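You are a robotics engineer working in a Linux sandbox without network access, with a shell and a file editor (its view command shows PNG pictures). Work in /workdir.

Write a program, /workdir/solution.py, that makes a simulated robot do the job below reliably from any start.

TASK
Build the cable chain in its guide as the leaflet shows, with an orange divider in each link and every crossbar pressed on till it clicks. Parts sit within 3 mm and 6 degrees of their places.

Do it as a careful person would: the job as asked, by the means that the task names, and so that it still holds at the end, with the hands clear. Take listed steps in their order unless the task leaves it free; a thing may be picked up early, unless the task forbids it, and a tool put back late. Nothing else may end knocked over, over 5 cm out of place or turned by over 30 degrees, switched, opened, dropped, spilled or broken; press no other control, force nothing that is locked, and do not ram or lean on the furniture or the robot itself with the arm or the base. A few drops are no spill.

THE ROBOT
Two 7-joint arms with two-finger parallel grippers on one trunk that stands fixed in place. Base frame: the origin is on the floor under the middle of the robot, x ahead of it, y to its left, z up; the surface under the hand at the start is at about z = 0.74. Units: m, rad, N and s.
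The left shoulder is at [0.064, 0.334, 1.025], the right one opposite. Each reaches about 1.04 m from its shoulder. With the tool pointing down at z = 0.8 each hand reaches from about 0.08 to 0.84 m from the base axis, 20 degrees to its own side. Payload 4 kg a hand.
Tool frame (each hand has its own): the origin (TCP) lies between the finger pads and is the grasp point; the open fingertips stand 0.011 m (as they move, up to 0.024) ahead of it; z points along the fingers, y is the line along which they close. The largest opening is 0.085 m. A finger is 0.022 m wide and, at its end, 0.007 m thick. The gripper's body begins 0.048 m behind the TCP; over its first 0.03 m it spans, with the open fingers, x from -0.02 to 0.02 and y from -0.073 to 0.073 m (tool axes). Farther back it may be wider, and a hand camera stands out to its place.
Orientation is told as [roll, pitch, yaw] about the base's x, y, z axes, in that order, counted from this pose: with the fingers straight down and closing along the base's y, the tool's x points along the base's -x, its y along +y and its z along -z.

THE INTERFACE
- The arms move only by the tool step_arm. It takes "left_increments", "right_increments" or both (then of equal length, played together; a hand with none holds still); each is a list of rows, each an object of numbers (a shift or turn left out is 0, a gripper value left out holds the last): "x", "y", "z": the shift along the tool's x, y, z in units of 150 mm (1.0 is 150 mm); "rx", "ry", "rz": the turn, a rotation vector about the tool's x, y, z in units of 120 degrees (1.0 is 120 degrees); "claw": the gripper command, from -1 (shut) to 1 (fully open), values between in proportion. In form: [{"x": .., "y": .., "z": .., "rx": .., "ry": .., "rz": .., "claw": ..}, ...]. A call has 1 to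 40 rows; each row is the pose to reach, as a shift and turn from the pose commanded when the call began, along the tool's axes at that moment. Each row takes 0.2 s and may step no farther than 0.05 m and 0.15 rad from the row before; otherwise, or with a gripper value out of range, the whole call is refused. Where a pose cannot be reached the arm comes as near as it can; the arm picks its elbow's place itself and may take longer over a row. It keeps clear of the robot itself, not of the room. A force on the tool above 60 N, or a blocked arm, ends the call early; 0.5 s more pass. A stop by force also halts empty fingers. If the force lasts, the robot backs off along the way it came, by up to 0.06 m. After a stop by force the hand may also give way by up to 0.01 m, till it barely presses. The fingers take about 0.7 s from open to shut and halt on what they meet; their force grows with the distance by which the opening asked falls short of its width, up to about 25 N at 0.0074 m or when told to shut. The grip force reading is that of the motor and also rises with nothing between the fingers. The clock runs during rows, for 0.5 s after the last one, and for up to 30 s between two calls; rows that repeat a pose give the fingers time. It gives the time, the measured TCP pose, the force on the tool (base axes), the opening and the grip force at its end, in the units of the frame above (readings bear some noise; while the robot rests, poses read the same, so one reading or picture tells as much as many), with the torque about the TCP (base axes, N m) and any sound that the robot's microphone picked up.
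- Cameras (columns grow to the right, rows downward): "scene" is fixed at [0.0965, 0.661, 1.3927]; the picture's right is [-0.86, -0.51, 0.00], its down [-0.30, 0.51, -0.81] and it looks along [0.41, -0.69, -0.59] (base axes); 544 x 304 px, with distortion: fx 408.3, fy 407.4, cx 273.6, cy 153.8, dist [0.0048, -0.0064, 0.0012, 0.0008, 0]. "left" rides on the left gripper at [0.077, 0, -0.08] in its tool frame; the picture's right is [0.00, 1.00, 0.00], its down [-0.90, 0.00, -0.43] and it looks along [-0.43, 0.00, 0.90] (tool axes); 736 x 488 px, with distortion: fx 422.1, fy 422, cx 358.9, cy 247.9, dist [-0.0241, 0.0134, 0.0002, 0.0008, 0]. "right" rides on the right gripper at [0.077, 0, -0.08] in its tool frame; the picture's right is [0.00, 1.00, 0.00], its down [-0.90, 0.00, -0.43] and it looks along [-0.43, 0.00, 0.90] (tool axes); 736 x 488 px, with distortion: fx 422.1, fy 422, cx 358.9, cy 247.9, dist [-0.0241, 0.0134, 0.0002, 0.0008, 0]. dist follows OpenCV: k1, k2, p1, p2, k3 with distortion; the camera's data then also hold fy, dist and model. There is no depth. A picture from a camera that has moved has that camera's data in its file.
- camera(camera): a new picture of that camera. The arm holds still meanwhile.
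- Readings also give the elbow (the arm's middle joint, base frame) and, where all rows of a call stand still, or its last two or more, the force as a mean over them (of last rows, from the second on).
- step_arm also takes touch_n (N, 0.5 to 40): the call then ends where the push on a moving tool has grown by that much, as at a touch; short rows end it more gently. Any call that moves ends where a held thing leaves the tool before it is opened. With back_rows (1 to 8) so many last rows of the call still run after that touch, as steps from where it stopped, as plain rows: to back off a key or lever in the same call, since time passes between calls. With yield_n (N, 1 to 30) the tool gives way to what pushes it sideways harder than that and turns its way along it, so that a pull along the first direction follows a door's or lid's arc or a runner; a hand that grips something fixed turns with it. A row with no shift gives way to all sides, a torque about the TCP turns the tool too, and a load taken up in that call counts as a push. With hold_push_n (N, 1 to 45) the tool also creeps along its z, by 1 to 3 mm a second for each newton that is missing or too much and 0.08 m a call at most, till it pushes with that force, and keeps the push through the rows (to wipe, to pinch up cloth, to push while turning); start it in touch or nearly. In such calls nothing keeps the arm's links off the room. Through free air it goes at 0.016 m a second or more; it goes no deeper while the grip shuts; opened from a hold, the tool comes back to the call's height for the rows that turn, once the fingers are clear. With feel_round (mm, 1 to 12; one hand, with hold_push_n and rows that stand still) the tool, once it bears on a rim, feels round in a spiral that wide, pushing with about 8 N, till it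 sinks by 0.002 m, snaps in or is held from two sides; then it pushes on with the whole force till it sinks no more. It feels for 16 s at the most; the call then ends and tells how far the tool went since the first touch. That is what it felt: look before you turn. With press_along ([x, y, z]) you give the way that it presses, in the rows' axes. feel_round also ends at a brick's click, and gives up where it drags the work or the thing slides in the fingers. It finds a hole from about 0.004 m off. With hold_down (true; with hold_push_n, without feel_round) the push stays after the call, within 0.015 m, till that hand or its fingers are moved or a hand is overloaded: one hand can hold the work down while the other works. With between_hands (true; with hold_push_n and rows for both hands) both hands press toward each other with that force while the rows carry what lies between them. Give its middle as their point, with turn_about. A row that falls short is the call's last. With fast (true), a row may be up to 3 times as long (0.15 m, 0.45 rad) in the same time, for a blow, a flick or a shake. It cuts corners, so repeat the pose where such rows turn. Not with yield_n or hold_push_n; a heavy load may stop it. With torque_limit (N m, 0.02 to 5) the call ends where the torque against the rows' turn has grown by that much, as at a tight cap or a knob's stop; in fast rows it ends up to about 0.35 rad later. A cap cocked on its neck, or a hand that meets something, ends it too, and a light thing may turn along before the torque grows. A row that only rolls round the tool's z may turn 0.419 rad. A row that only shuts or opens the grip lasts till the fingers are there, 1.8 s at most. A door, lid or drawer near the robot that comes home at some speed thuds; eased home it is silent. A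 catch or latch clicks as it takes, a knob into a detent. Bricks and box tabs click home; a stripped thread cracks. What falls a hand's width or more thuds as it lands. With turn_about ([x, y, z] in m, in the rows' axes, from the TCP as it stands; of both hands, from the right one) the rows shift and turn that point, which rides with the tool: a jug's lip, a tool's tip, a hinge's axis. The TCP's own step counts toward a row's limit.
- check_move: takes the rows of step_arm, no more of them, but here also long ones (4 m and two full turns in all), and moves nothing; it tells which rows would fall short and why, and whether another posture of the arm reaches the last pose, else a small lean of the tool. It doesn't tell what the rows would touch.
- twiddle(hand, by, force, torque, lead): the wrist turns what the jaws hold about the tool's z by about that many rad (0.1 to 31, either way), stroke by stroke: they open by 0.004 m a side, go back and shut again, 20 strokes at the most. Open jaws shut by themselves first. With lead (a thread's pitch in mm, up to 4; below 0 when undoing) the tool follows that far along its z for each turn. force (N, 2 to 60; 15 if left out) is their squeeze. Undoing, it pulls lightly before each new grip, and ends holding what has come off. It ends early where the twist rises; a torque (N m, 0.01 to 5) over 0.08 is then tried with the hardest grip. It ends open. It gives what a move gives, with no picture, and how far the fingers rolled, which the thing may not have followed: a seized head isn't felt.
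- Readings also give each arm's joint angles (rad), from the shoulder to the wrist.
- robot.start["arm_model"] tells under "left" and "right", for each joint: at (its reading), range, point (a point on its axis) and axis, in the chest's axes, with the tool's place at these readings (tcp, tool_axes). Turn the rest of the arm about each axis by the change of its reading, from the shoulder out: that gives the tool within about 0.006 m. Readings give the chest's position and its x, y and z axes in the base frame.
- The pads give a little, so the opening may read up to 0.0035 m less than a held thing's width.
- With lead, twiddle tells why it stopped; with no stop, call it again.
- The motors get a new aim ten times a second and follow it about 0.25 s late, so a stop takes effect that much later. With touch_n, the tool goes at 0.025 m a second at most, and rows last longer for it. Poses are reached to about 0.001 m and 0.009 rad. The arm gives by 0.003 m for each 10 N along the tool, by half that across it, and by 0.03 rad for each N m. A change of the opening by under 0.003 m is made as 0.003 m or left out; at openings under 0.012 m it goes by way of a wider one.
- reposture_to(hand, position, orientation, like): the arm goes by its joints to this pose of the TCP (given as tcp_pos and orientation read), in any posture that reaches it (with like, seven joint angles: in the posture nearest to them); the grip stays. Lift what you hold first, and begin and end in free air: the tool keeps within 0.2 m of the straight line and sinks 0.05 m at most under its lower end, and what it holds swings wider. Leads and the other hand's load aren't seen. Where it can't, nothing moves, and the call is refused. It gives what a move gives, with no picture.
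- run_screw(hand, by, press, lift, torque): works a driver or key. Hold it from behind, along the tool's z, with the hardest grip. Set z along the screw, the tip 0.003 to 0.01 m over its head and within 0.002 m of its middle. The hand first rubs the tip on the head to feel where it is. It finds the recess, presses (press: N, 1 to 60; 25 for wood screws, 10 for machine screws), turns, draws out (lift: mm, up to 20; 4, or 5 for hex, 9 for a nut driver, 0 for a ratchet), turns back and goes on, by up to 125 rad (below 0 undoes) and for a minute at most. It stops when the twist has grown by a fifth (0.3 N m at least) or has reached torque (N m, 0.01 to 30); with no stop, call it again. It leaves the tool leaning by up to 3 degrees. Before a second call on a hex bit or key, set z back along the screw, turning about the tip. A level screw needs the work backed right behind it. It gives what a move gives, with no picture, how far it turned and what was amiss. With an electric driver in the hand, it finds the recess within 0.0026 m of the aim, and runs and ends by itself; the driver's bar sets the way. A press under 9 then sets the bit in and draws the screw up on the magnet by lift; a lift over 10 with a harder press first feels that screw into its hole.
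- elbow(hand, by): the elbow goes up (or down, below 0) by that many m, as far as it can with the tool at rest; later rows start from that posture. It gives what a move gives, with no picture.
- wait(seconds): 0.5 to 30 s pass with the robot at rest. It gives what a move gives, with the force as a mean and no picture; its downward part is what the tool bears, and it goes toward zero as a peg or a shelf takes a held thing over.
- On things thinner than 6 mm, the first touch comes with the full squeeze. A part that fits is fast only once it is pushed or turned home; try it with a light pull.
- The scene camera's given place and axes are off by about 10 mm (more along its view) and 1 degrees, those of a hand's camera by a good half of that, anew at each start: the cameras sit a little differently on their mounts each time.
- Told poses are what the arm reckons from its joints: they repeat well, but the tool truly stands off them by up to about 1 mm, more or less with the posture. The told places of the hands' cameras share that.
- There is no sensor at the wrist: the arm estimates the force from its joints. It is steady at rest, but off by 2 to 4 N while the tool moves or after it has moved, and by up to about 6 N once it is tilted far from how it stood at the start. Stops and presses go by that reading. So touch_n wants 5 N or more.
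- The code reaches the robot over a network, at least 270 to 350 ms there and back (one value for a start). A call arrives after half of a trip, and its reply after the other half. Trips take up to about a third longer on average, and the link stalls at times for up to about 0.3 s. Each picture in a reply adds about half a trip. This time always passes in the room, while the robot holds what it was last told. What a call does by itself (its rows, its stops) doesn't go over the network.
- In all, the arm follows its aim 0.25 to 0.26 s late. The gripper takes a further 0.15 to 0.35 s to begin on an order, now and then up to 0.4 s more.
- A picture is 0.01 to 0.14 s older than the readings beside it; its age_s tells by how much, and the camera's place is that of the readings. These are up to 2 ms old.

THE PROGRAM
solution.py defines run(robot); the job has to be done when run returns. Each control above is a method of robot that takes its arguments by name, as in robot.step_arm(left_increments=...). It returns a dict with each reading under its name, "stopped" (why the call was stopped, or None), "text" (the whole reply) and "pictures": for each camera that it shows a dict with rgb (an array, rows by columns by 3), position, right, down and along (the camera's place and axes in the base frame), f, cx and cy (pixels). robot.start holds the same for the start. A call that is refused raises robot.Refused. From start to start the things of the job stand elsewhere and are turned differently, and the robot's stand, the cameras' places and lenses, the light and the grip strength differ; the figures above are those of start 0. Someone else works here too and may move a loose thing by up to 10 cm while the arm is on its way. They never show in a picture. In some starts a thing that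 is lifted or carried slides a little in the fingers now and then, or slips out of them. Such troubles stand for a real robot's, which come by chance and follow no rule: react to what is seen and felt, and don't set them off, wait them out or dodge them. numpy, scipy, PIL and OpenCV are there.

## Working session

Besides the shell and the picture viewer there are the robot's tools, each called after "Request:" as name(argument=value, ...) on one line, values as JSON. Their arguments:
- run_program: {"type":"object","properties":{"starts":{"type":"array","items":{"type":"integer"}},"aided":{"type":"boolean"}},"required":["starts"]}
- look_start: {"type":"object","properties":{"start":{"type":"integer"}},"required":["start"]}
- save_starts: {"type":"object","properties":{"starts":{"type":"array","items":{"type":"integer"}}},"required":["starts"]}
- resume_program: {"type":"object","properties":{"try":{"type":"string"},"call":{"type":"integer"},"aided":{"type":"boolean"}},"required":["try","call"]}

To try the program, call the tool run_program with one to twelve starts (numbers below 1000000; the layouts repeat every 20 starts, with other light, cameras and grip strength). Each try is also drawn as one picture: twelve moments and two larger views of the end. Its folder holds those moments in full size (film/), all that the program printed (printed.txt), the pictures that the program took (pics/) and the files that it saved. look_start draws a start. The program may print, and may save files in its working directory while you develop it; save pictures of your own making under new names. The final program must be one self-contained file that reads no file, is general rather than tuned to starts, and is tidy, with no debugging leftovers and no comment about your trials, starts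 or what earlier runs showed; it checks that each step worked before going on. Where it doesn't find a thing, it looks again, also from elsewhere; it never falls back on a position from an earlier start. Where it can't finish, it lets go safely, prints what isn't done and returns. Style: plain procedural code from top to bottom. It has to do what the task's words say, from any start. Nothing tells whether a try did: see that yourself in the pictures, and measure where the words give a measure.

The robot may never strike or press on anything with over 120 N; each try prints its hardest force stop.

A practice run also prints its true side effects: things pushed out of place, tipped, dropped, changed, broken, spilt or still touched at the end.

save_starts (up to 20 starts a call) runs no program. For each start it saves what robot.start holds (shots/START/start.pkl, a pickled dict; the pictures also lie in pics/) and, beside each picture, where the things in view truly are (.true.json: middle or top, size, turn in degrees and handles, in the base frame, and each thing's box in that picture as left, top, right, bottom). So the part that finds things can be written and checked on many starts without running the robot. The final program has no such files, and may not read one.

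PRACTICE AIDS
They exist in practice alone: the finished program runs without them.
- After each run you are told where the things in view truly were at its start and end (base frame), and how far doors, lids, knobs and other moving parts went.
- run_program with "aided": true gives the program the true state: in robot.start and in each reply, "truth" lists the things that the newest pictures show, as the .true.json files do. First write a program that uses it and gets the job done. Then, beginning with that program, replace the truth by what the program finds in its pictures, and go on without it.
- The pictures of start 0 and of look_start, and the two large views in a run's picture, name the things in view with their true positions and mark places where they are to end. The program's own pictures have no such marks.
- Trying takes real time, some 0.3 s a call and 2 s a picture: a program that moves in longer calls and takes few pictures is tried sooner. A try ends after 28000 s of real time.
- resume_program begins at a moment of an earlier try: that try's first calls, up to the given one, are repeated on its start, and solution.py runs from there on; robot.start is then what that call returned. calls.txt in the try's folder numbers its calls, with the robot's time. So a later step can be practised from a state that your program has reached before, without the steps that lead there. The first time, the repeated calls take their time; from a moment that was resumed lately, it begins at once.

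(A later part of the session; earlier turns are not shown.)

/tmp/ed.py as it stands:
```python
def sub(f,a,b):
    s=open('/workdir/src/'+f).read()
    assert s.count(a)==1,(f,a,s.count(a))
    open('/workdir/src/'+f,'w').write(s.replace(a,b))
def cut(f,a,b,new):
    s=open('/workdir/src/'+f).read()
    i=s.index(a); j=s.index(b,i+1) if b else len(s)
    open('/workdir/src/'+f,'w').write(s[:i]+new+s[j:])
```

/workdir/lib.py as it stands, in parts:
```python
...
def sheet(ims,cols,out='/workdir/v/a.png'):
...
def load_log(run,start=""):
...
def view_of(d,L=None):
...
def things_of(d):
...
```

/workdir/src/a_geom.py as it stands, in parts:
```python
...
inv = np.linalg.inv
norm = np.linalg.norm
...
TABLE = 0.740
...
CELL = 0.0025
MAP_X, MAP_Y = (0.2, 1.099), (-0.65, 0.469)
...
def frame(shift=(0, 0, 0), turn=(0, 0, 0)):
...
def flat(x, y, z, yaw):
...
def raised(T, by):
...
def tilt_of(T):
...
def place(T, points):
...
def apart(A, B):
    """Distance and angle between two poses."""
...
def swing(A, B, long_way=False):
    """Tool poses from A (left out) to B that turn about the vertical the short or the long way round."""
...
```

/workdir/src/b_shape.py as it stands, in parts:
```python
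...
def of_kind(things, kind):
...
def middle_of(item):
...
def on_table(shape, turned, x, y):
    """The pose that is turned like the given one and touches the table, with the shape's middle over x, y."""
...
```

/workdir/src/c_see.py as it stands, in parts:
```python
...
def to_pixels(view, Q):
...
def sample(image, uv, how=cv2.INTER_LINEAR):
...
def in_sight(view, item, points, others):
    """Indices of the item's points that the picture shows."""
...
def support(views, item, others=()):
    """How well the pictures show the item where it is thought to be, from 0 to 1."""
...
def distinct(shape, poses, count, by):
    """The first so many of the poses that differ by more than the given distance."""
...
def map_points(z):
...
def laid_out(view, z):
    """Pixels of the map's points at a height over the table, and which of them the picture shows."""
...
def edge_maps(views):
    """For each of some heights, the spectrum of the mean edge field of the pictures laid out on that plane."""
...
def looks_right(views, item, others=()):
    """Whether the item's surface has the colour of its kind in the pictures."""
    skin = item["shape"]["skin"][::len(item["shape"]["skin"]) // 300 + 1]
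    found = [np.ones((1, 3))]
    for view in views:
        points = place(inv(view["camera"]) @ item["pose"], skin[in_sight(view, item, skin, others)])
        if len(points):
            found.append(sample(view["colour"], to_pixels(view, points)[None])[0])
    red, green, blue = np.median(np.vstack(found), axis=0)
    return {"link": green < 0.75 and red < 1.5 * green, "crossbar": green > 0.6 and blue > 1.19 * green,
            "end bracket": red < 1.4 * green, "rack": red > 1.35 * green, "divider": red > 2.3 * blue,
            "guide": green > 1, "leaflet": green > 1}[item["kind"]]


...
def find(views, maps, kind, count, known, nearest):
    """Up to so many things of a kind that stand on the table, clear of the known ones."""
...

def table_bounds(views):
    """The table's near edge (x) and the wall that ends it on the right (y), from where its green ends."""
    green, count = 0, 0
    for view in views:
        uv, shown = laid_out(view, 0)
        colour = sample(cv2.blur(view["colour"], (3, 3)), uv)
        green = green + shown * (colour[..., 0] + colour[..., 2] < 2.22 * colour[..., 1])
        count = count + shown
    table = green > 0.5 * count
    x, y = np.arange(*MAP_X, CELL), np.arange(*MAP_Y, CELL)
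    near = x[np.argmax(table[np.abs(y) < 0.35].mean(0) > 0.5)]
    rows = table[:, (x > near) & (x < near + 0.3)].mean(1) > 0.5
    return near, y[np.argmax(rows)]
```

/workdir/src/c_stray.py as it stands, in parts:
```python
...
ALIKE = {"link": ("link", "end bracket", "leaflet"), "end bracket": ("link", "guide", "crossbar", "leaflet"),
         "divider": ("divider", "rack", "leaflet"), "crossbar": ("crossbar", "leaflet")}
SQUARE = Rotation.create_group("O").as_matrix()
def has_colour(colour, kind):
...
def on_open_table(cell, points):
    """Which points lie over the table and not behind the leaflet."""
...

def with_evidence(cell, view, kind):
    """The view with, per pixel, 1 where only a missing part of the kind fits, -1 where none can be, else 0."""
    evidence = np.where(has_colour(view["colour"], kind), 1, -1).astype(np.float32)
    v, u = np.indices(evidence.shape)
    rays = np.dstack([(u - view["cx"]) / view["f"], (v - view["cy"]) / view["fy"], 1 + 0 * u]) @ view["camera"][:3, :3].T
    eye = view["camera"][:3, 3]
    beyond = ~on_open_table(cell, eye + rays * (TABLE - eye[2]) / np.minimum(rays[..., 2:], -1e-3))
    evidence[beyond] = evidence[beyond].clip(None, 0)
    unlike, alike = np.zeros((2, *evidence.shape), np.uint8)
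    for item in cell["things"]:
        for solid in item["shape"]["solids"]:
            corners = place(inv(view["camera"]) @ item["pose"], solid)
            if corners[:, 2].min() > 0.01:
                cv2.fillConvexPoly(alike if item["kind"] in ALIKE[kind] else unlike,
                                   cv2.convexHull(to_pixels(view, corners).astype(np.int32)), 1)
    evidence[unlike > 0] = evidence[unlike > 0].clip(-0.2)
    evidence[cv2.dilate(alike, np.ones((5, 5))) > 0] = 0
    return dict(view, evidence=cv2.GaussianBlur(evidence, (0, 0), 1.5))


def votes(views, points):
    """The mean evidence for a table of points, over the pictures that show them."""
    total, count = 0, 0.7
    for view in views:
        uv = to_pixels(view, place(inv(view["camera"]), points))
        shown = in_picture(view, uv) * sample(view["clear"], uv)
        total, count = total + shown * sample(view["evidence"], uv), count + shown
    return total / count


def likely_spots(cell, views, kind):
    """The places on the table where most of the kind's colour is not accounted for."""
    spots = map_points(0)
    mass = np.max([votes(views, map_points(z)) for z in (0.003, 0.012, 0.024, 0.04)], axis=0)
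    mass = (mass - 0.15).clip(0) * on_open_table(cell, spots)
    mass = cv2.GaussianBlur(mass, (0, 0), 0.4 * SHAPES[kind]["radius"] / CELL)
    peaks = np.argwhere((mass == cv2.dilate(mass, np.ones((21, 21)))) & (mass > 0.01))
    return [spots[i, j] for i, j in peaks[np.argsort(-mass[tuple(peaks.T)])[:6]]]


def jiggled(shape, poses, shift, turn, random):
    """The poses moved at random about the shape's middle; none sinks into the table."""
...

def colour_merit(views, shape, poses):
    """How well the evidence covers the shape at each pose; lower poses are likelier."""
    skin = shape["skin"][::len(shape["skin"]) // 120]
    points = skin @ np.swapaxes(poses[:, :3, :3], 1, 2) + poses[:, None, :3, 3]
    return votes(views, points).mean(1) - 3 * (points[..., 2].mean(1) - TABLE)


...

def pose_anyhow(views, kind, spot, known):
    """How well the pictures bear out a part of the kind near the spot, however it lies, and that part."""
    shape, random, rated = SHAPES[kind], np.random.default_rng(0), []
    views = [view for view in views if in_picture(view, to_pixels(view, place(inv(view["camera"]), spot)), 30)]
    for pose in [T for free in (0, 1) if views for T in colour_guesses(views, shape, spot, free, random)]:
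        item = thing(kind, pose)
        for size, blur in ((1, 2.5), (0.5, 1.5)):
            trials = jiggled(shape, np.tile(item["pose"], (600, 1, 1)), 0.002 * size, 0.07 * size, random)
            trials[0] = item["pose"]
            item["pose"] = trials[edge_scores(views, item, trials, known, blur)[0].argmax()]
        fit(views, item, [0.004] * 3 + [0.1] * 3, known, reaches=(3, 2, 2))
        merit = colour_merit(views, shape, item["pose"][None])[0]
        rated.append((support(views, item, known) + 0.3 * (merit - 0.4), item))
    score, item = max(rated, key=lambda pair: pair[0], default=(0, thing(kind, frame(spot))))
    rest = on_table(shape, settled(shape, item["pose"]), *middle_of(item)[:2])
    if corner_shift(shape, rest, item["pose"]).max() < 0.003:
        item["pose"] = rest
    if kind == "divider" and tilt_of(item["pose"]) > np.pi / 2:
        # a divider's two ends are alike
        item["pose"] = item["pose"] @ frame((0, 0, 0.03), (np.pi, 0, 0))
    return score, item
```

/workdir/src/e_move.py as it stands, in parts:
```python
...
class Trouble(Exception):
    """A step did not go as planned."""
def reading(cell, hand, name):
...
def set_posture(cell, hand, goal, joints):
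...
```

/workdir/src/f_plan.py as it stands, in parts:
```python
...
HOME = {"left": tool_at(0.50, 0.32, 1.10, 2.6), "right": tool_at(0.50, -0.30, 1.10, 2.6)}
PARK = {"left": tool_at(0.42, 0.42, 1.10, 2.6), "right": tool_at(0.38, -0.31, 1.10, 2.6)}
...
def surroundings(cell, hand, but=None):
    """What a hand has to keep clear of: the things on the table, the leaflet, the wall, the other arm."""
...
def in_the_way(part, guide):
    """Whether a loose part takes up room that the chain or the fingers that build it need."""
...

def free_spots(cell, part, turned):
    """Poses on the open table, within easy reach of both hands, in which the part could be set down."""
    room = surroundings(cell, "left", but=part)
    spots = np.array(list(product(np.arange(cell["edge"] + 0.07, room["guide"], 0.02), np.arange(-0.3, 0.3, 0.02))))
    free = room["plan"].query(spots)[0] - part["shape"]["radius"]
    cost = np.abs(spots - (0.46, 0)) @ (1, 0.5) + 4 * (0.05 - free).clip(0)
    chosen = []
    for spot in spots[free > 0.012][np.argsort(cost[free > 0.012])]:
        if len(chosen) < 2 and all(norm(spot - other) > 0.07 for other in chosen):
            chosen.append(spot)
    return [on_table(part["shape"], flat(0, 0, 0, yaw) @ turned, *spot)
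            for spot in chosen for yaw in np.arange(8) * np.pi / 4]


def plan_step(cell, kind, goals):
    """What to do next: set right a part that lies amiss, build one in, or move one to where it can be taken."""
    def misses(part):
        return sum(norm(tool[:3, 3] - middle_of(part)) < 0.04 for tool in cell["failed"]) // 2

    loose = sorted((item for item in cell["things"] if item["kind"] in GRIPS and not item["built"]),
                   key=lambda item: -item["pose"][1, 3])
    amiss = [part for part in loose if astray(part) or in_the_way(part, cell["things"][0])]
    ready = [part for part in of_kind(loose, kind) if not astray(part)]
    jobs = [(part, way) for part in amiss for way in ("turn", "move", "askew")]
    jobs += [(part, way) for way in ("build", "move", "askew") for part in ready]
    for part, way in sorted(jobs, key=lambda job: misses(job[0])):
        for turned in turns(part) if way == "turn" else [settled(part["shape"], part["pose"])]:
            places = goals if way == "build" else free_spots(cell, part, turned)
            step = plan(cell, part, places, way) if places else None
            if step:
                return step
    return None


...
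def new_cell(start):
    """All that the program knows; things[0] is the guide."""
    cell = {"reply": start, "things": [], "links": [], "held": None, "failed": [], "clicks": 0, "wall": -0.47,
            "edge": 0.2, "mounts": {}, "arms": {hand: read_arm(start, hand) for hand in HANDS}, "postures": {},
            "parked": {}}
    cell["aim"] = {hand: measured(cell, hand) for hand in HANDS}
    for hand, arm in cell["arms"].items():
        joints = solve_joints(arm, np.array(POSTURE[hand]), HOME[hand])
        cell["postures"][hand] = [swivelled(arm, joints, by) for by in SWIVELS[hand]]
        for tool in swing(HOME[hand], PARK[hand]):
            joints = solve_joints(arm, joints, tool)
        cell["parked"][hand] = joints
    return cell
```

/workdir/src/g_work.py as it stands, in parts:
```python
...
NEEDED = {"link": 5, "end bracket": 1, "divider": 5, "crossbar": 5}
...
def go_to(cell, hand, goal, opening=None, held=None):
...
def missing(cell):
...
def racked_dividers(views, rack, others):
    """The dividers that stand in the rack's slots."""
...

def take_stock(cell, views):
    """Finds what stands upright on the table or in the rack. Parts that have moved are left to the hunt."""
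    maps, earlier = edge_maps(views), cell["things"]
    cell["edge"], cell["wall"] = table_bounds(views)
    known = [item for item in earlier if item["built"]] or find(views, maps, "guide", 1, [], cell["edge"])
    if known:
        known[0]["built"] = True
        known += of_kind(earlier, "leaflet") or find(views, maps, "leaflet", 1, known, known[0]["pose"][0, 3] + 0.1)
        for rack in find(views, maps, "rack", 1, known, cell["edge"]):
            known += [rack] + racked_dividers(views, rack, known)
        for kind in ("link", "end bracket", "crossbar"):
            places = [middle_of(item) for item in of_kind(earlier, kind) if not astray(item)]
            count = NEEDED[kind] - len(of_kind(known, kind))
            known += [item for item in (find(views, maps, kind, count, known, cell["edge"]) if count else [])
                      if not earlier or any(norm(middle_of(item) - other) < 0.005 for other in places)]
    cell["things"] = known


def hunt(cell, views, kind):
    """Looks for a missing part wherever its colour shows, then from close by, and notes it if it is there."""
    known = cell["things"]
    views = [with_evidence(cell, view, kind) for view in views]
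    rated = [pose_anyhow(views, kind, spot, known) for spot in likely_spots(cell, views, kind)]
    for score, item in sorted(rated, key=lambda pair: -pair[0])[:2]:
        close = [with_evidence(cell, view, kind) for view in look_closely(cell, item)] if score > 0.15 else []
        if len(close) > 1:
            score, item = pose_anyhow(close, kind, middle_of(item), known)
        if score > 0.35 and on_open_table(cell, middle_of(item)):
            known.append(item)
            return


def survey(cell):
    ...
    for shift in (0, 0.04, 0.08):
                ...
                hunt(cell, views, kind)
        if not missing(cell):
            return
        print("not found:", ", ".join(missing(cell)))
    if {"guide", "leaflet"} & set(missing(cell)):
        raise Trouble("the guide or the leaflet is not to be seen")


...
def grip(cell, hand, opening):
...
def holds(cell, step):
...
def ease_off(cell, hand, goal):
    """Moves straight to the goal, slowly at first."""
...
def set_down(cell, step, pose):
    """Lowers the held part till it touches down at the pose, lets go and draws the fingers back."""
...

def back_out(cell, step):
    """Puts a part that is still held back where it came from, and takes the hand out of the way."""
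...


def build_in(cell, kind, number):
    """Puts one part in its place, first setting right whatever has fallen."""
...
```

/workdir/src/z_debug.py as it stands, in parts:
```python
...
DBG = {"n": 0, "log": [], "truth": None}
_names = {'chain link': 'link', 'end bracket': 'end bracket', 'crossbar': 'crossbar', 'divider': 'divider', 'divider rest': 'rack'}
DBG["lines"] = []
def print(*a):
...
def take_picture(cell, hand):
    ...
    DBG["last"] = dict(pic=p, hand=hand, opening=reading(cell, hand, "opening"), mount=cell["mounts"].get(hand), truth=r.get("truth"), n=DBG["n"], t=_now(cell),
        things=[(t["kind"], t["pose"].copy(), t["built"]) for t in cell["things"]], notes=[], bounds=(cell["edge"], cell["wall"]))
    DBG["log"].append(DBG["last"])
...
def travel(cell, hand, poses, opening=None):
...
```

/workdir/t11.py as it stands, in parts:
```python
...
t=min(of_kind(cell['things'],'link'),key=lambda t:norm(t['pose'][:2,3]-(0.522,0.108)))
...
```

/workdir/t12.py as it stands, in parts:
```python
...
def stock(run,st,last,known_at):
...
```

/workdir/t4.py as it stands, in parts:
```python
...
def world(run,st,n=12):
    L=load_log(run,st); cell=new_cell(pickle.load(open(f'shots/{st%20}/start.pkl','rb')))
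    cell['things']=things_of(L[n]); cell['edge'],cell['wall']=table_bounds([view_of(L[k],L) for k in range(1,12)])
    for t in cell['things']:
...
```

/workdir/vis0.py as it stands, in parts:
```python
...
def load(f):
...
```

View /workdir/v/a.png

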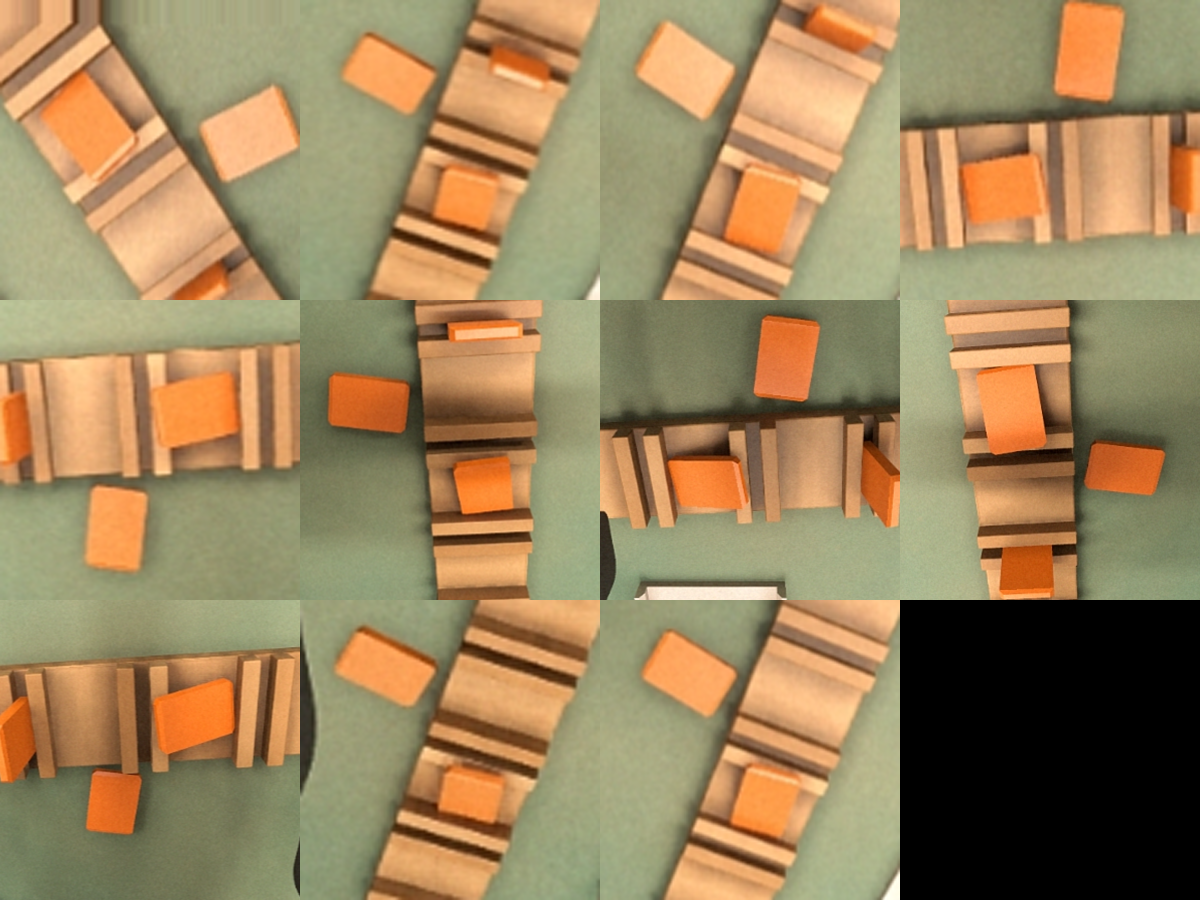

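```bash
cd /workdir; cat > t13.py <<'E'
from t12 import *
import os
for f in sorted(glob.glob('runs/01[4578]_*/log.pkl')):
    L={d['n']:d for d in pickle.load(open(f,'rb'))}
    if 12 not in L: continue
    T=things_of(L[12]); out={'rack':[],'divider':[]}
    for k in range(7,12):
        v=view_of(L[k],L)
        for it in T:
            if it['kind'] in out:
                sk=it['shape']['skin']; sk=sk[(np.abs(sk[:,0])<(0.007 if it['kind']=='divider' else 0.017))&(sk[:,2]<0.027)][::3]
                P=place(inv(v['camera'])@it['pose'],sk[in_sight(v,it,sk,T)])
                if len(P): out[it['kind']].append(sample(v['colour'],to_pixels(v,P)[None])[0])
    s=f.split('/')[1]
    for kind,c in out.items():
        c=np.vstack(c)+0.01; pc=[50,90,97] if kind=='rack' else [10,25,50]
        s+=f" | {kind} r/b {np.percentile(c[:,0]/c[:,2],pc).round(2)} r/g {np.percentile(c[:,0]/c[:,1],pc).round(2)}"
    print(s)
E
python t13.py
```

```text
014_start46 | rack r/b [1.77 2.28 2.84] r/g [1.56 1.75 1.93] | divider r/b [2.97 3.33 4.18] r/g [1.98 2.08 2.23]
014_start51 | rack r/b [1.72 2.23 2.61] r/g [1.55 1.73 1.89] | divider r/b [2.79 3.09 4.08] r/g [1.97 2.05 2.27]
014_start52 | rack r/b [1.78 2.25 2.78] r/g [1.59 1.77 1.99] | divider r/b [2.81 3.11 3.93] r/g [2.01 2.09 2.28]
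014_start55 | rack r/b [1.72 2.14 2.64] r/g [1.54 1.7  1.88] | divider r/b [2.52 2.99 3.79] r/g [1.89 2.   2.18]
015_start1000 | rack r/b [1.77 2.49 3.11] r/g [1.59 1.83 2.03] | divider r/b [2.97 3.63 5.82] r/g [2.   2.16 2.42]
015_start1002 | rack r/b [1.78 2.17 2.7 ] r/g [1.57 1.74 1.95] | divider r/b [2.73 3.18 3.91] r/g [1.99 2.09 2.21]
015_start1004 | rack r/b [1.82 2.18 2.91] r/g [1.6  1.75 2.01] | divider r/b [2.86 3.26 4.05] r/g [2.02 2.1  2.24]
015_start1007 | rack r/b [1.84 2.46 3.02] r/g [1.58 1.76 1.98] | divider r/b [3.02 3.36 4.63] r/g [1.95 2.07 2.26]
015_start1009 | rack r/b [1.71 2.16 2.61] r/g [1.56 1.73 1.9 ] | divider r/b [2.6  2.94 3.99] r/g [1.94 2.03 2.23]
015_start1010 | rack r/b [1.85 2.55 3.35] r/g [1.6  1.83 2.06] | divider r/b [3.38 3.99 4.65] r/g [2.11 2.22 2.35]
015_start1011 | rack r/b [1.79 2.51 3.03] r/g [1.59 1.83 2.03] | divider r/b [2.99 3.52 5.04] r/g [2.08 2.18 2.44]
015_start1013 | rack r/b [1.75 2.11 2.57] r/g [1.56 1.7  1.86] | divider r/b [2.85 3.19 4.04] r/g [1.97 2.05 2.2 ]
017_start40 | rack r/b [1.73 2.7  3.31] r/g [1.55 1.85 2.04] | divider r/b [3.16 3.81 5.72] r/g [2.03 2.17 2.45]
017_start42 | rack r/b [1.79 2.3  2.99] r/g [1.58 1.74 1.99] | divider r/b [3.13 3.71 4.36] r/g [2.06 2.16 2.3 ]
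017_start49 | rack r/b [1.71 2.17 2.67] r/g [1.57 1.75 1.97] | divider r/b [2.54 2.89 3.81] r/g [1.94 2.05 2.24]
017_start53 | rack r/b [1.73 2.08 2.45] r/g [1.56 1.71 1.86] | divider r/b [2.55 2.88 3.67] r/g [1.93 2.03 2.2 ]
018_start62 | rack r/b [1.73 2.06 2.6 ] r/g [1.55 1.67 1.89] | divider r/b [2.68 3.05 3.79] r/g [1.93 2.02 2.19]
018_start65 | rack r/b [1.73 2.12 2.6 ] r/g [1.56 1.71 1.89] | divider r/b [2.76 2.99 3.65] r/g [1.98 2.06 2.19]
018_start73 | rack r/b [1.63 2.13 2.66] r/g [1.49 1.66 1.82] | divider r/b [2.45 2.72 3.7 ] r/g [1.79 1.89 2.09]
018_start78 | rack r/b [1.69 2.3  2.76] r/g [1.53 1.75 1.91] | divider r/b [2.53 2.98 4.66] r/g [1.87 2.03 2.37]
```

```bash
cd /workdir; python - <<'E'
import sys; sys.path.insert(0,'/tmp')
from ed import *
sub('c_stray.py','"divider": ("divider", "rack", "leaflet")','"divider": ("divider", "leaflet")')
cut('c_stray.py','def with_evidence(','def votes(','''def covered(view, things):
    """Which pixels show one of the things."""
    mask = np.zeros(view["clear"].shape, np.uint8)
    for item in things:
        for solid in item["shape"]["solids"]:
            corners = place(inv(view["camera"]) @ item["pose"], solid)
            if corners[:, 2].min() > 0.01:
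                cv2.fillConvexPoly(mask, cv2.convexHull(to_pixels(view, corners).astype(np.int32)), 1)
    return cv2.dilate(mask, np.ones((4, 4))) > 0


def with_evidence(cell, view, kind):
    """The view with, per pixel, 1 where only a missing part of the kind fits, -1 where none can be, else 0."""
    evidence = np.where(has_colour(view["colour"], kind), 1.0, -1.0)
    if kind == "divider":
        # glare makes a divider as pale as the rack's wood, so only deep orange counts on the rack
        red, green, blue = np.moveaxis(view["colour"] + 0.01, -1, 0)
        evidence = np.where(covered(view, of_kind(cell["things"], "rack")),
                            np.interp(red / green, (1.75, 2.05), (-0.2, 1)),
                            np.interp(red / blue, (1.3, 1.7, 2.4), (-1, 0.6, 1)))
    v, u = np.indices(evidence.shape)
    rays = np.dstack([(u - view["cx"]) / view["f"], (v - view["cy"]) / view["fy"], np.ones(u.shape)])
    rays, eye = rays @ view["camera"][:3, :3].T, view["camera"][:3, 3]
    beyond = ~on_open_table(cell, eye + rays * (TABLE - eye[2]) / np.minimum(rays[..., 2:], -1e-3))
    evidence[beyond] = evidence[beyond].clip(None, 0)
    screened = covered(view, cell["things"])
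    evidence[screened] = evidence[screened].clip(-0.2)
    evidence[covered(view, [item for item in cell["things"] if item["kind"] in ALIKE[kind]])] = 0
    return dict(view, evidence=cv2.GaussianBlur(evidence.astype(np.float32), (0, 0), 1.5))


''')
sub('c_see.py','''"end bracket": red < 1.4 * green, "rack": red > 1.35 * green, "divider": red > 2.3 * blue,
            "guide": green > 1, "leaflet": green > 1}[item["kind"]]''','''"end bracket": red < 1.4 * green, "divider": red > (2.3 if "rack" in item else 1.5) * blue,
            "rack": red > 1.35 * green, "guide": green > 1, "leaflet": green > 1}[item["kind"]]''')
cut('c_see.py','def table_bounds(','','''def table_bounds(views):
    """The table's near edge (x), the wall that ends it on the right (y), and the spots where it is not green."""
    green, count = 0, 0
    for view in views:
        uv, shown = laid_out(view, 0)
        colour = sample(cv2.blur(view["colour"], (3, 3)), uv)
        green = green + shown * (colour[..., 0] + colour[..., 2] < 2.22 * colour[..., 1])
        count = count + shown
    table = green > 0.5 * count
    x, y = np.arange(*MAP_X, CELL), np.arange(*MAP_Y, CELL)
    near = x[np.argmax(table[np.abs(y) < 0.35].mean(0) > 0.5)]
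    rows = table[:, (x > near) & (x < near + 0.3)].mean(1) > 0.5
    taken = cv2.erode((~table).astype(np.uint8), np.ones((3, 3))) > 0
    return near, y[np.argmax(rows)], map_points(0)[taken, :2]
''')
cut('g_work.py','def take_stock(','def hunt(','''def take_stock(cell, views):
    """Finds what stands on the table or in the rack. Parts that have moved since are left to the hunt."""
    maps, earlier = edge_maps(views), cell["things"]
    cell["edge"], cell["wall"], taken = table_bounds(views)
    known = [item for item in earlier if item["built"]] or find(views, maps, "guide", 1, [], cell["edge"])
    if known:
        known[0]["built"] = True
        known += of_kind(earlier, "leaflet") or find(views, maps, "leaflet", 1, known, known[0]["pose"][0, 3] + 0.1)
        for rack in find(views, maps, "rack", 1, known, cell["edge"]):
            known += [rack] + racked_dividers(views, rack, known)
        for kind in () if earlier else ("link", "end bracket", "crossbar"):
            known += find(views, maps, kind, NEEDED[kind], known, cell["edge"])
        known += [item for item in earlier if item["kind"] in NEEDED and "rack" not in item
                  and all(norm(middle_of(item) - middle_of(other)) > 0.006 for other in of_kind(known, item["kind"]))
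                  and support(views, item, earlier) > 0.3]
        skins = np.vstack([place(item["pose"], item["shape"]["skin"])[:, :2] for item in known])
        cell["clutter"] = taken[cKDTree(skins).query(taken)[0] > 0.025]
    cell["things"] = known


''')
cut('f_plan.py','def free_spots(','def plan_step(','''def free_spots(cell, part, turned):
    """Poses on the open table, within easy reach of both hands, in which the part could be set down."""
    room = surroundings(cell, "left", but=part)
    spots = np.array(list(product(np.arange(cell["edge"] + 0.06, room["guide"] + 0.12, 0.01),
                                  np.arange(-0.35, 0.4, 0.01))))
    radius = norm((place(turned, part["shape"]["hull"]) - place(turned, part["shape"]["middle"]))[:, :2], axis=1).max()
    free = cKDTree(np.vstack([room["low"][:, :2], room["leaflet"][:, :2], cell["clutter"]])).query(spots)[0] - radius
    cost = np.abs(spots - (0.46, 0)) @ (1, 0.5) + 4 * (0.05 - free).clip(0)
    chosen = []
    for spot in spots[free > 0.015][np.argsort(cost[free > 0.015])]:
        if len(chosen) < 3 and all(norm(spot - other) > 0.07 for other in chosen):
            chosen.append(spot)
    return [on_table(part["shape"], flat(0, 0, 0, yaw) @ turned, *spot)
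            for spot in chosen for yaw in np.arange(8) * np.pi / 4]


''')
sub('f_plan.py','''    jobs = [(part, way) for part in amiss for way in ("turn", "move", "askew")]
''','''    jobs = [(part, "build") for part in ready if in_the_way(part, cell["things"][0])]
    jobs += [(part, way) for part in amiss for way in ("turn", "move", "askew")]
''')
sub('f_plan.py','''"edge": 0.2, "mounts": {}''','''"edge": 0.2, "clutter": np.zeros((0, 2)), "mounts": {}''')
cut('g_work.py','def back_out(','def build_in(','''def retrace(cell, hand, path):
    """Goes back along a path, from the pose of it that is nearest."""
    nearest = int(np.argmin([np.dot(apart(cell["aim"][hand], tool), (1, 0.2)) for tool in path]))
    travel(cell, hand, swing(cell["aim"][hand], path[nearest]) + path[:nearest][::-1])


def back_out(cell, step):
    """Goes back the way that the hand came; a part that is still held is put back where it lay."""
    hand, part = step["hand"], step["part"]
    for attempt in range(3):
        try:
            holding = cell["held"] and holds(cell, step) and attempt < 2
            if not holding:
                grip(cell, hand, max(step["grasp"]["opening"], reading(cell, hand, "opening")))
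                cell["held"] = None
            now = cell["aim"][hand]
            rise = np.clip(step["above"][2, 3] - now[2, 3], 0.005, None)
            ease_off(cell, hand, raised(now, rise) if holding else now @ frame((0, 0, rise / now[2, 2])))
            path = [HOME[hand], *step["approach"], step["lifted"], *step["carry"]]
            retrace(cell, hand, path[len(step["approach"]) + 1:] if holding else path)
            if holding:
                set_down(cell, step, part["pose"])
                retrace(cell, hand, path)
            set_posture(cell, hand, HOME[hand], cell["postures"][hand][0])
            return go_to(cell, hand, PARK[hand])
        except Trouble as trouble:
            print(trouble)
    raise Trouble(f"the {hand} hand cannot be taken out of the way")


''')
sub('z_debug.py','bounds=(cell["edge"], cell["wall"]))','bounds=(cell["edge"], cell["wall"]), clutter=cell["clutter"].astype(np.float32))')
E
sed -i "s/cell\['edge'\],cell\['wall'\]=table_bounds(\[view_of(L\[k\],L) for k in range(1,12)\])/cell['edge'],cell['wall'],taken=table_bounds([view_of(L[k],L) for k in range(1,12)]); cell['clutter']=taken[cKDTree(np.vstack([place(i['pose'],i['shape']['skin'])[:,:2] for i in things_of(L[12])])).query(taken)[0]>0.025]/" t4.py
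cat > t13.py <<'E'
from t12 import *
for run,st,last,kn in ((18,62,58,59),(18,62,69,70),(18,62,80,81),(18,73,91,92),(18,73,102,103),(18,73,113,114),(18,73,163,164),(18,73,193,194),(18,73,208,209)):
    L,cell,views=stock(run,st,last,kn)
    if kn==164: cell['things']=cell['things'][:-1]
    T={(tuple(t['centre']),t['tilt']) for k in range(last-10,last+1) for t in L[k]['truth'] if t['name']=='divider' and t['tilt']>20}
    V=[with_evidence(cell,v,'divider') for v in views]
    print(st,last,T)
    for s in likely_spots(cell,V,'divider'):
        r=pose_anyhow(V,'divider',s,cell['things']); print('   ',round(r[0],2),middle_of(r[1]),round(np.degrees(tilt_of(r[1]['pose']))))
E
time python t13.py; python t11.py
```

```text
62 58 {((0.467, 0.0, 0.742), 90)}
    0.82 [0.467 0.001 0.742] 90
    0.54 [0.479 0.414 0.753] 65
    0.21 [0.567 0.431 0.749] 90
62 69 {((0.467, 0.0, 0.742), 90)}
    0.62 [0.436 0.419 0.751] 77
    0.82 [0.467 0.001 0.742] 90
    0.33 [0.57  0.436 0.742] 90
62 80 {((0.467, 0.0, 0.742), 90)}
    0.83 [0.467 0.001 0.742] 90
    0.62 [0.426 0.418 0.754] 64
    0.35 [0.571 0.439 0.742] 90
73 91 {((0.6, -0.28, 0.755), 72)}
    0.33 [0.566 0.431 0.747] 84
    0.55 [0.48  0.415 0.751] 72
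    0.38 [ 0.603 -0.289  0.748] 90
73 102 {((0.6, -0.28, 0.755), 72)}
    0.38 [0.566 0.435 0.742] 90
    0.62 [0.453 0.416 0.752] 78
    0.31 [ 0.604 -0.29   0.75 ] 90
73 113 {((0.6, -0.28, 0.755), 72)}
    0.52 [0.571 0.421 0.752] 68
    0.6 [0.447 0.417 0.752] 76
    0.27 [ 0.602 -0.278  0.752] 77
73 163 {((0.6, -0.282, 0.755), 70), ((0.571, -0.325, 0.742), 90)}
    0.38 [0.572 0.42  0.748] 78
    0.55 [0.489 0.416 0.749] 87
    0.79 [ 0.572 -0.325  0.743] 84
    0.36 [ 0.62  -0.281  0.753] 16
73 193 {((0.6, -0.282, 0.755), 70), ((0.571, -0.325, 0.742), 90)}
    0.5 [0.57  0.42  0.752] 42
    0.73 [ 0.572 -0.326  0.744] 89
    0.59 [0.441 0.416 0.753] 79
    0.39 [ 0.62  -0.282  0.756] 69
73 208 {((0.479, -0.224, 0.742), 90), ((0.6, -0.282, 0.755), 70), ((0.571, -0.325, 0.742), 90)}
    0.34 [0.566 0.434 0.744] 87
    0.55 [0.458 0.417 0.75 ] 74
    0.75 [ 0.572 -0.325  0.744] 88
    0.34 [ 0.618 -0.279  0.756] 18
    0.61 [ 0.48  -0.224  0.742] 90
[0.603 0.14  0.74 ]
in the way link [0.523 0.108 0.74 ]
[array([0.63, 0.3 ]), array([ 0.41, -0.35]), array([0.56, 0.35])]
move L-0(>-0 w58 move c0.0 t0)
[array([0.63, 0.3 ]), array([ 0.41, -0.35]), array([0.56, 0.35])]
askew L-0(>-0 w6 askew c0.3 t0)
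[ 0.009 -0.036  0.017] [-0.017 -0.13  -0.   ] [ 0.085 -0.036  0.034]
0.03649524257470161
real	2m12.841s
user	2m16.117s
sys	0m4.457s
```

```bash
cd /workdir; python - <<'E'
import sys; sys.path.insert(0,'/tmp')
from ed import *
cut('c_see.py','def table_bounds(','','''def green_map(views):
    """Where on the map most of the pictures show the table's green."""
    green, count = 0, 0
    for view in views:
        uv, shown = laid_out(view, 0)
        colour = sample(cv2.blur(view["colour"], (3, 3)), uv)
        green = green + shown * (colour[..., 0] + colour[..., 2] < 2.22 * colour[..., 1])
        count = count + shown
    return green > 0.5 * count


def table_bounds(views):
    """The table's near edge (x) and the wall that ends it on the right (y), from where its green ends."""
    table, x, y = green_map(views), np.arange(*MAP_X, CELL), np.arange(*MAP_Y, CELL)
    near = x[np.argmax(table[np.abs(y) < 0.35].mean(0) > 0.5)]
    rows = table[:, (x > near) & (x < near + 0.3)].mean(1) > 0.5
    return near, y[np.argmax(rows)]


def clutter(views, things):
    """The spots (x, y) that show neither the bare table nor one of the things."""
    spots = map_points(0)[cv2.dilate(green_map(views).astype(np.uint8), np.ones((3, 3))) == 0, :2]
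    skins = np.vstack([place(item["pose"], item["shape"]["skin"])[:, :2] for item in things])
    return spots[cKDTree(skins).query(spots)[0] > 0.025]
''')
sub('g_work.py','cell["edge"], cell["wall"], taken = ','cell["edge"], cell["wall"] = ')
sub('g_work.py','''        skins = np.vstack([place(item["pose"], item["shape"]["skin"])[:, :2] for item in known])
        cell["clutter"] = taken[cKDTree(skins).query(taken)[0] > 0.025]
''','')
sub('g_work.py','''        if not missing(cell):
            return
''','''        if not missing(cell):
            cell["clutter"] = cell["clutter"] if len(cell["clutter"]) else clutter(views, cell["things"])
            return
''')
sub('g_work.py','''    rated = [pose_anyhow(views, kind, spot, known) for spot in likely_spots(cell, views, kind)]
''','''    rated = [pose_anyhow(views, kind, spot, known) for spot in likely_spots(cell, views, kind)]
    rated = [(score, item) for score, item in rated if off_clutter(cell, middle_of(item))]
''')
sub('c_stray.py','''def covered(''','''def off_clutter(cell, points):
    return cKDTree(cell["clutter"]).query(points[..., :2], distance_upper_bound=0.01)[0] > 0.008


def covered(''')
sub('c_stray.py','mass = (mass - 0.15).clip(0) * on_open_table(cell, spots)','mass = (mass - 0.15).clip(0) * on_open_table(cell, spots) * off_clutter(cell, spots)')
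cut('c_stray.py','def colour_merit(','def pose_anyhow(','''def relief(things, spot):
    """The heights of the upright things round a spot, as a picture of 200 by 200 mm."""
    heights = np.zeros((200, 200), np.float32)
    solids = [place(item["pose"], solid) for item in things for solid in item["shape"]["solids"]
              if item["kind"] != "leaflet" and tilt_of(item["pose"]) < 0.1]
    for solid in sorted(solids, key=lambda solid: solid[:, 2].max()):
        corners = np.rint(1000 * (solid - spot)[:, :2] + 100).astype(np.int32)
        cv2.fillConvexPoly(heights, cv2.convexHull(corners), solid[:, 2].max() - 0.0015)
    return cv2.erode(heights, np.ones((3, 3)))


def colour_merit(scene, shape, poses):
    """How well the evidence covers the shape at each pose; lower poses are likelier, but not those within things."""
    skin = shape["skin"][::len(shape["skin"]) // 120]
    points = skin @ np.swapaxes(poses[:, :3, :3], 1, 2) + poses[:, None, :3, 3]
    within = points[..., 2] < sample(scene["relief"], 1000 * (points - scene["spot"])[..., :2] + 100, cv2.INTER_NEAREST)
    return (votes(scene["views"], points) - 3 * (points[..., 2] - TABLE) - 1.5 * within).mean(1)


def colour_guesses(scene, shape, free, random):
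    """Poses near the scene's spot that fit the evidence: any if free is 1, those flat on the table if it is 0."""
    shift, turn = np.array([1, 1, free]), np.array([free, free, 1])
    poses = np.tile(frame(scene["spot"] - (0, 0, 0.1)), (960, 1, 1))
    poses[:, :3, :3] = np.tile(SQUARE, (40, 1, 1))
    poses[:, :3, 3] -= poses[:, :3, :3] @ shape["middle"]
    poses = jiggled(shape, poses, 0.2 * shape["radius"] * shift, turn, random)
    poses[:, 2, 3] += free * random.uniform(0, max(scene["relief"][70:130, 70:130].max() - TABLE, 0), len(poses))
    merits = colour_merit(scene, shape, poses)
    for size in np.geomspace(1, 0.1, 40):
        trials = jiggled(shape, poses, 0.006 * size * shift, 0.25 * size * turn, random)
        tried = colour_merit(scene, shape, trials)
        poses[tried > merits], merits = trials[tried > merits], np.maximum(tried, merits)
    return distinct(shape, poses[np.argsort(-merits)], 16 if free else 8, 0.2 * shape["radius"])


''')
sub('c_stray.py','''    for pose in [T for free in (0, 1) if views for T in colour_guesses(views, shape, spot, free, random)]:
''','''    scene = {"views": views, "spot": spot, "relief": relief(known, spot)}
    for pose in [T for free in (0, 1) if views for T in colour_guesses(scene, shape, free, random)]:
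''')
sub('c_stray.py','merit = colour_merit(views, shape, item["pose"][None])[0]','merit = colour_merit(scene, shape, item["pose"][None])[0]')
s=open('t4.py').read()
i=s.index("cell['edge'],cell['wall'],taken="); j=s.index('\n',i)
open('t4.py','w').write(s[:i]+"V=[view_of(L[k],L) for k in range(1,12)]; cell['edge'],cell['wall']=table_bounds(V); cell['clutter']=clutter(V,things_of(L[12]))"+s[j:])
E
cat > t12.py <<'E'
from t4 import *
NAMES={'chain link':'link','end bracket':'end bracket','crossbar':'crossbar','divider':'divider'}
def truth_near(L,ks,kind,p):
    T=[t for k in ks if k in L for t in L[k]['truth'] or [] if NAMES.get(t['name'])==kind]
    return min(T,key=lambda t:norm(np.array(t['centre'])-p),default=None)
def centre(it): return place(it['pose'],(it['shape']['low']+it['shape']['high'])/2)
def report(L,ks,r):
    it=r[1]; t=truth_near(L,ks,it['kind'],centre(it))
    return f"{it['kind']} {r[0]:.2f} {centre(it)} tilt {np.degrees(tilt_of(it['pose'])):.0f} "+('' if t is None else f"true off {((centre(it)-t['centre'])*1000).round(1)} tilt {t['tilt']}")
E
cat > t13.py <<'E'
from t12 import *
cell=world(18,73); L=load_log(18,73)
for last,kn in ((91,92),(113,114),(163,164),(208,209)):
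    views=[view_of(L[k],L) for k in range(last-10,last+1)]; cell['things']=things_of(L[kn])
    if kn==164: cell['things']=cell['things'][:-1]
    V=[with_evidence(cell,v,'divider') for v in views]; print(last)
    for s in likely_spots(cell,V,'divider'): print('   ',report(L,range(last-10,last+1),pose_anyhow(V,'divider',s,cell['things'])))
for last in (167,182,223):
    cell['things']=things_of(L[last])[:-1]; ks=range(last-3,last+1)
    V=[with_evidence(cell,view_of(L[k],L),'divider') for k in ks]
    print('close',report(L,ks,pose_anyhow(V,'divider',np.array([0.606,-0.285,0.75]),cell['things'])))
E
time python t13.py
```

```text
91
    divider 0.57 [0.435 0.42  0.748] tilt 73 true off [-64.3 709.2 -15. ] tilt 0
    divider 0.35 [0.565 0.434 0.744] tilt 87 true off [-34.5 713.8 -11.1] tilt 72
    divider 0.58 [ 0.6   -0.28   0.755] tilt 70 true off [-0.1 -0.2  0.1] tilt 72
113
    divider 0.61 [0.451 0.415 0.754] tilt 71 true off [-47.7 704.3  -9. ] tilt 0
    divider 0.45 [0.593 0.423 0.753] tilt 52 true off [ -7.3 703.3  -2.3] tilt 72
    divider 0.53 [ 0.6   -0.28   0.756] tilt 69 true off [-0.2 -0.1  1.1] tilt 72
163
    divider 0.57 [0.438 0.417 0.751] tilt 71 true off [-164.7  333.2  -11.5] tilt 0
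    divider 0.34 [0.568 0.422 0.752] tilt 60 true off [-34.6 337.9 -11.1] tilt 0
    divider 0.79 [ 0.572 -0.326  0.743] tilt 82 true off [ 0.8 -0.5  1.4] tilt 90
    divider 0.82 [ 0.572 -0.326  0.742] tilt 90 true off [ 0.9 -0.6  0. ] tilt 90
208
    divider 0.55 [0.431 0.419 0.75 ] tilt 72 true off [-172.   335.1  -13.1] tilt 0
    divider 0.35 [0.565 0.433 0.744] tilt 88 true off [-37.7 349.1 -18.5] tilt 0
    divider 0.78 [ 0.572 -0.325  0.744] tilt 82 true off [ 0.8 -0.4  1.5] tilt 90
    divider 0.79 [ 0.572 -0.325  0.742] tilt 90 true off [ 0.9 -0.4  0. ] tilt 90
    divider 0.62 [ 0.48  -0.224  0.742] tilt 90 true off [0.7 0.  0. ] tilt 90
close divider 0.89 [ 0.572 -0.325  0.742] tilt 90 true off [ 0.9 -0.2  0. ] tilt 90
close divider 0.85 [ 0.572 -0.325  0.742] tilt 90 true off [ 0.8 -0.3  0. ] tilt 90
close divider 0.91 [ 0.572 -0.325  0.742] tilt 90 true off [ 0.7 -0.1  0. ] tilt 90
real	1m32.626s
user	1m35.211s
sys	0m3.136s
```

```bash
cd /workdir; python - <<'E'
import sys; sys.path.insert(0,'/tmp')
from ed import *
sub('c_see.py','''        colour = sample(cv2.blur(view["colour"], (3, 3)), uv)
        green = green + shown * (colour[..., 0] + colour[..., 2] < 2.22 * colour[..., 1])
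        count = count + shown
    return green > 0.5 * count''','''        red, green, blue = np.moveaxis(sample(cv2.blur(view["colour"], (3, 3)), uv), -1, 0)
        ayes = ayes + shown * (red + blue < 2.22 * green) * (red < 1.2 * green)
        count = count + shown
    return ayes > 0.5 * count''')
sub('c_see.py','    green, count = 0, 0\n','    ayes, count = 0, 0\n')
E
cat > t14.py <<'E'
from t12 import *
ims=[]
for run,st in ((18,73),(18,62),(18,65),(18,78),(17,40),(15,1007),(15,1010),(14,51)):
    cell=world(run,st); print(st,cell['edge'],cell['wall'])
    im=np.zeros((448,360,3),np.uint8)
    def dots(P,c):
        ij=np.rint((P[:,:2]-(MAP_X[0],MAP_Y[0]))/CELL).astype(int); ij=ij[(ij>=0).all(1)&(ij<(360,448)).all(1)]; im[ij[:,1],ij[:,0]]=c
    dots(cell['clutter'],(200,80,80))
    for t in cell['things']: dots(place(t['pose'],t['shape']['skin']),(255,255,255))
    ims.append(im[::-1])
sheet(ims,4)
E
python t14.py
```

```text
73 0.33750000000000013 -0.48500000000000354
62 0.33750000000000013 -0.48500000000000354
65 0.3900000000000002 -0.48500000000000354
78 0.23750000000000004 -0.4875000000000035
40 0.24000000000000005 -0.48500000000000354
1007 0.3900000000000002 -0.5850000000000014
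1010 0.2900000000000001 -0.5350000000000025
51 0.2875000000000001 -0.5350000000000025
```

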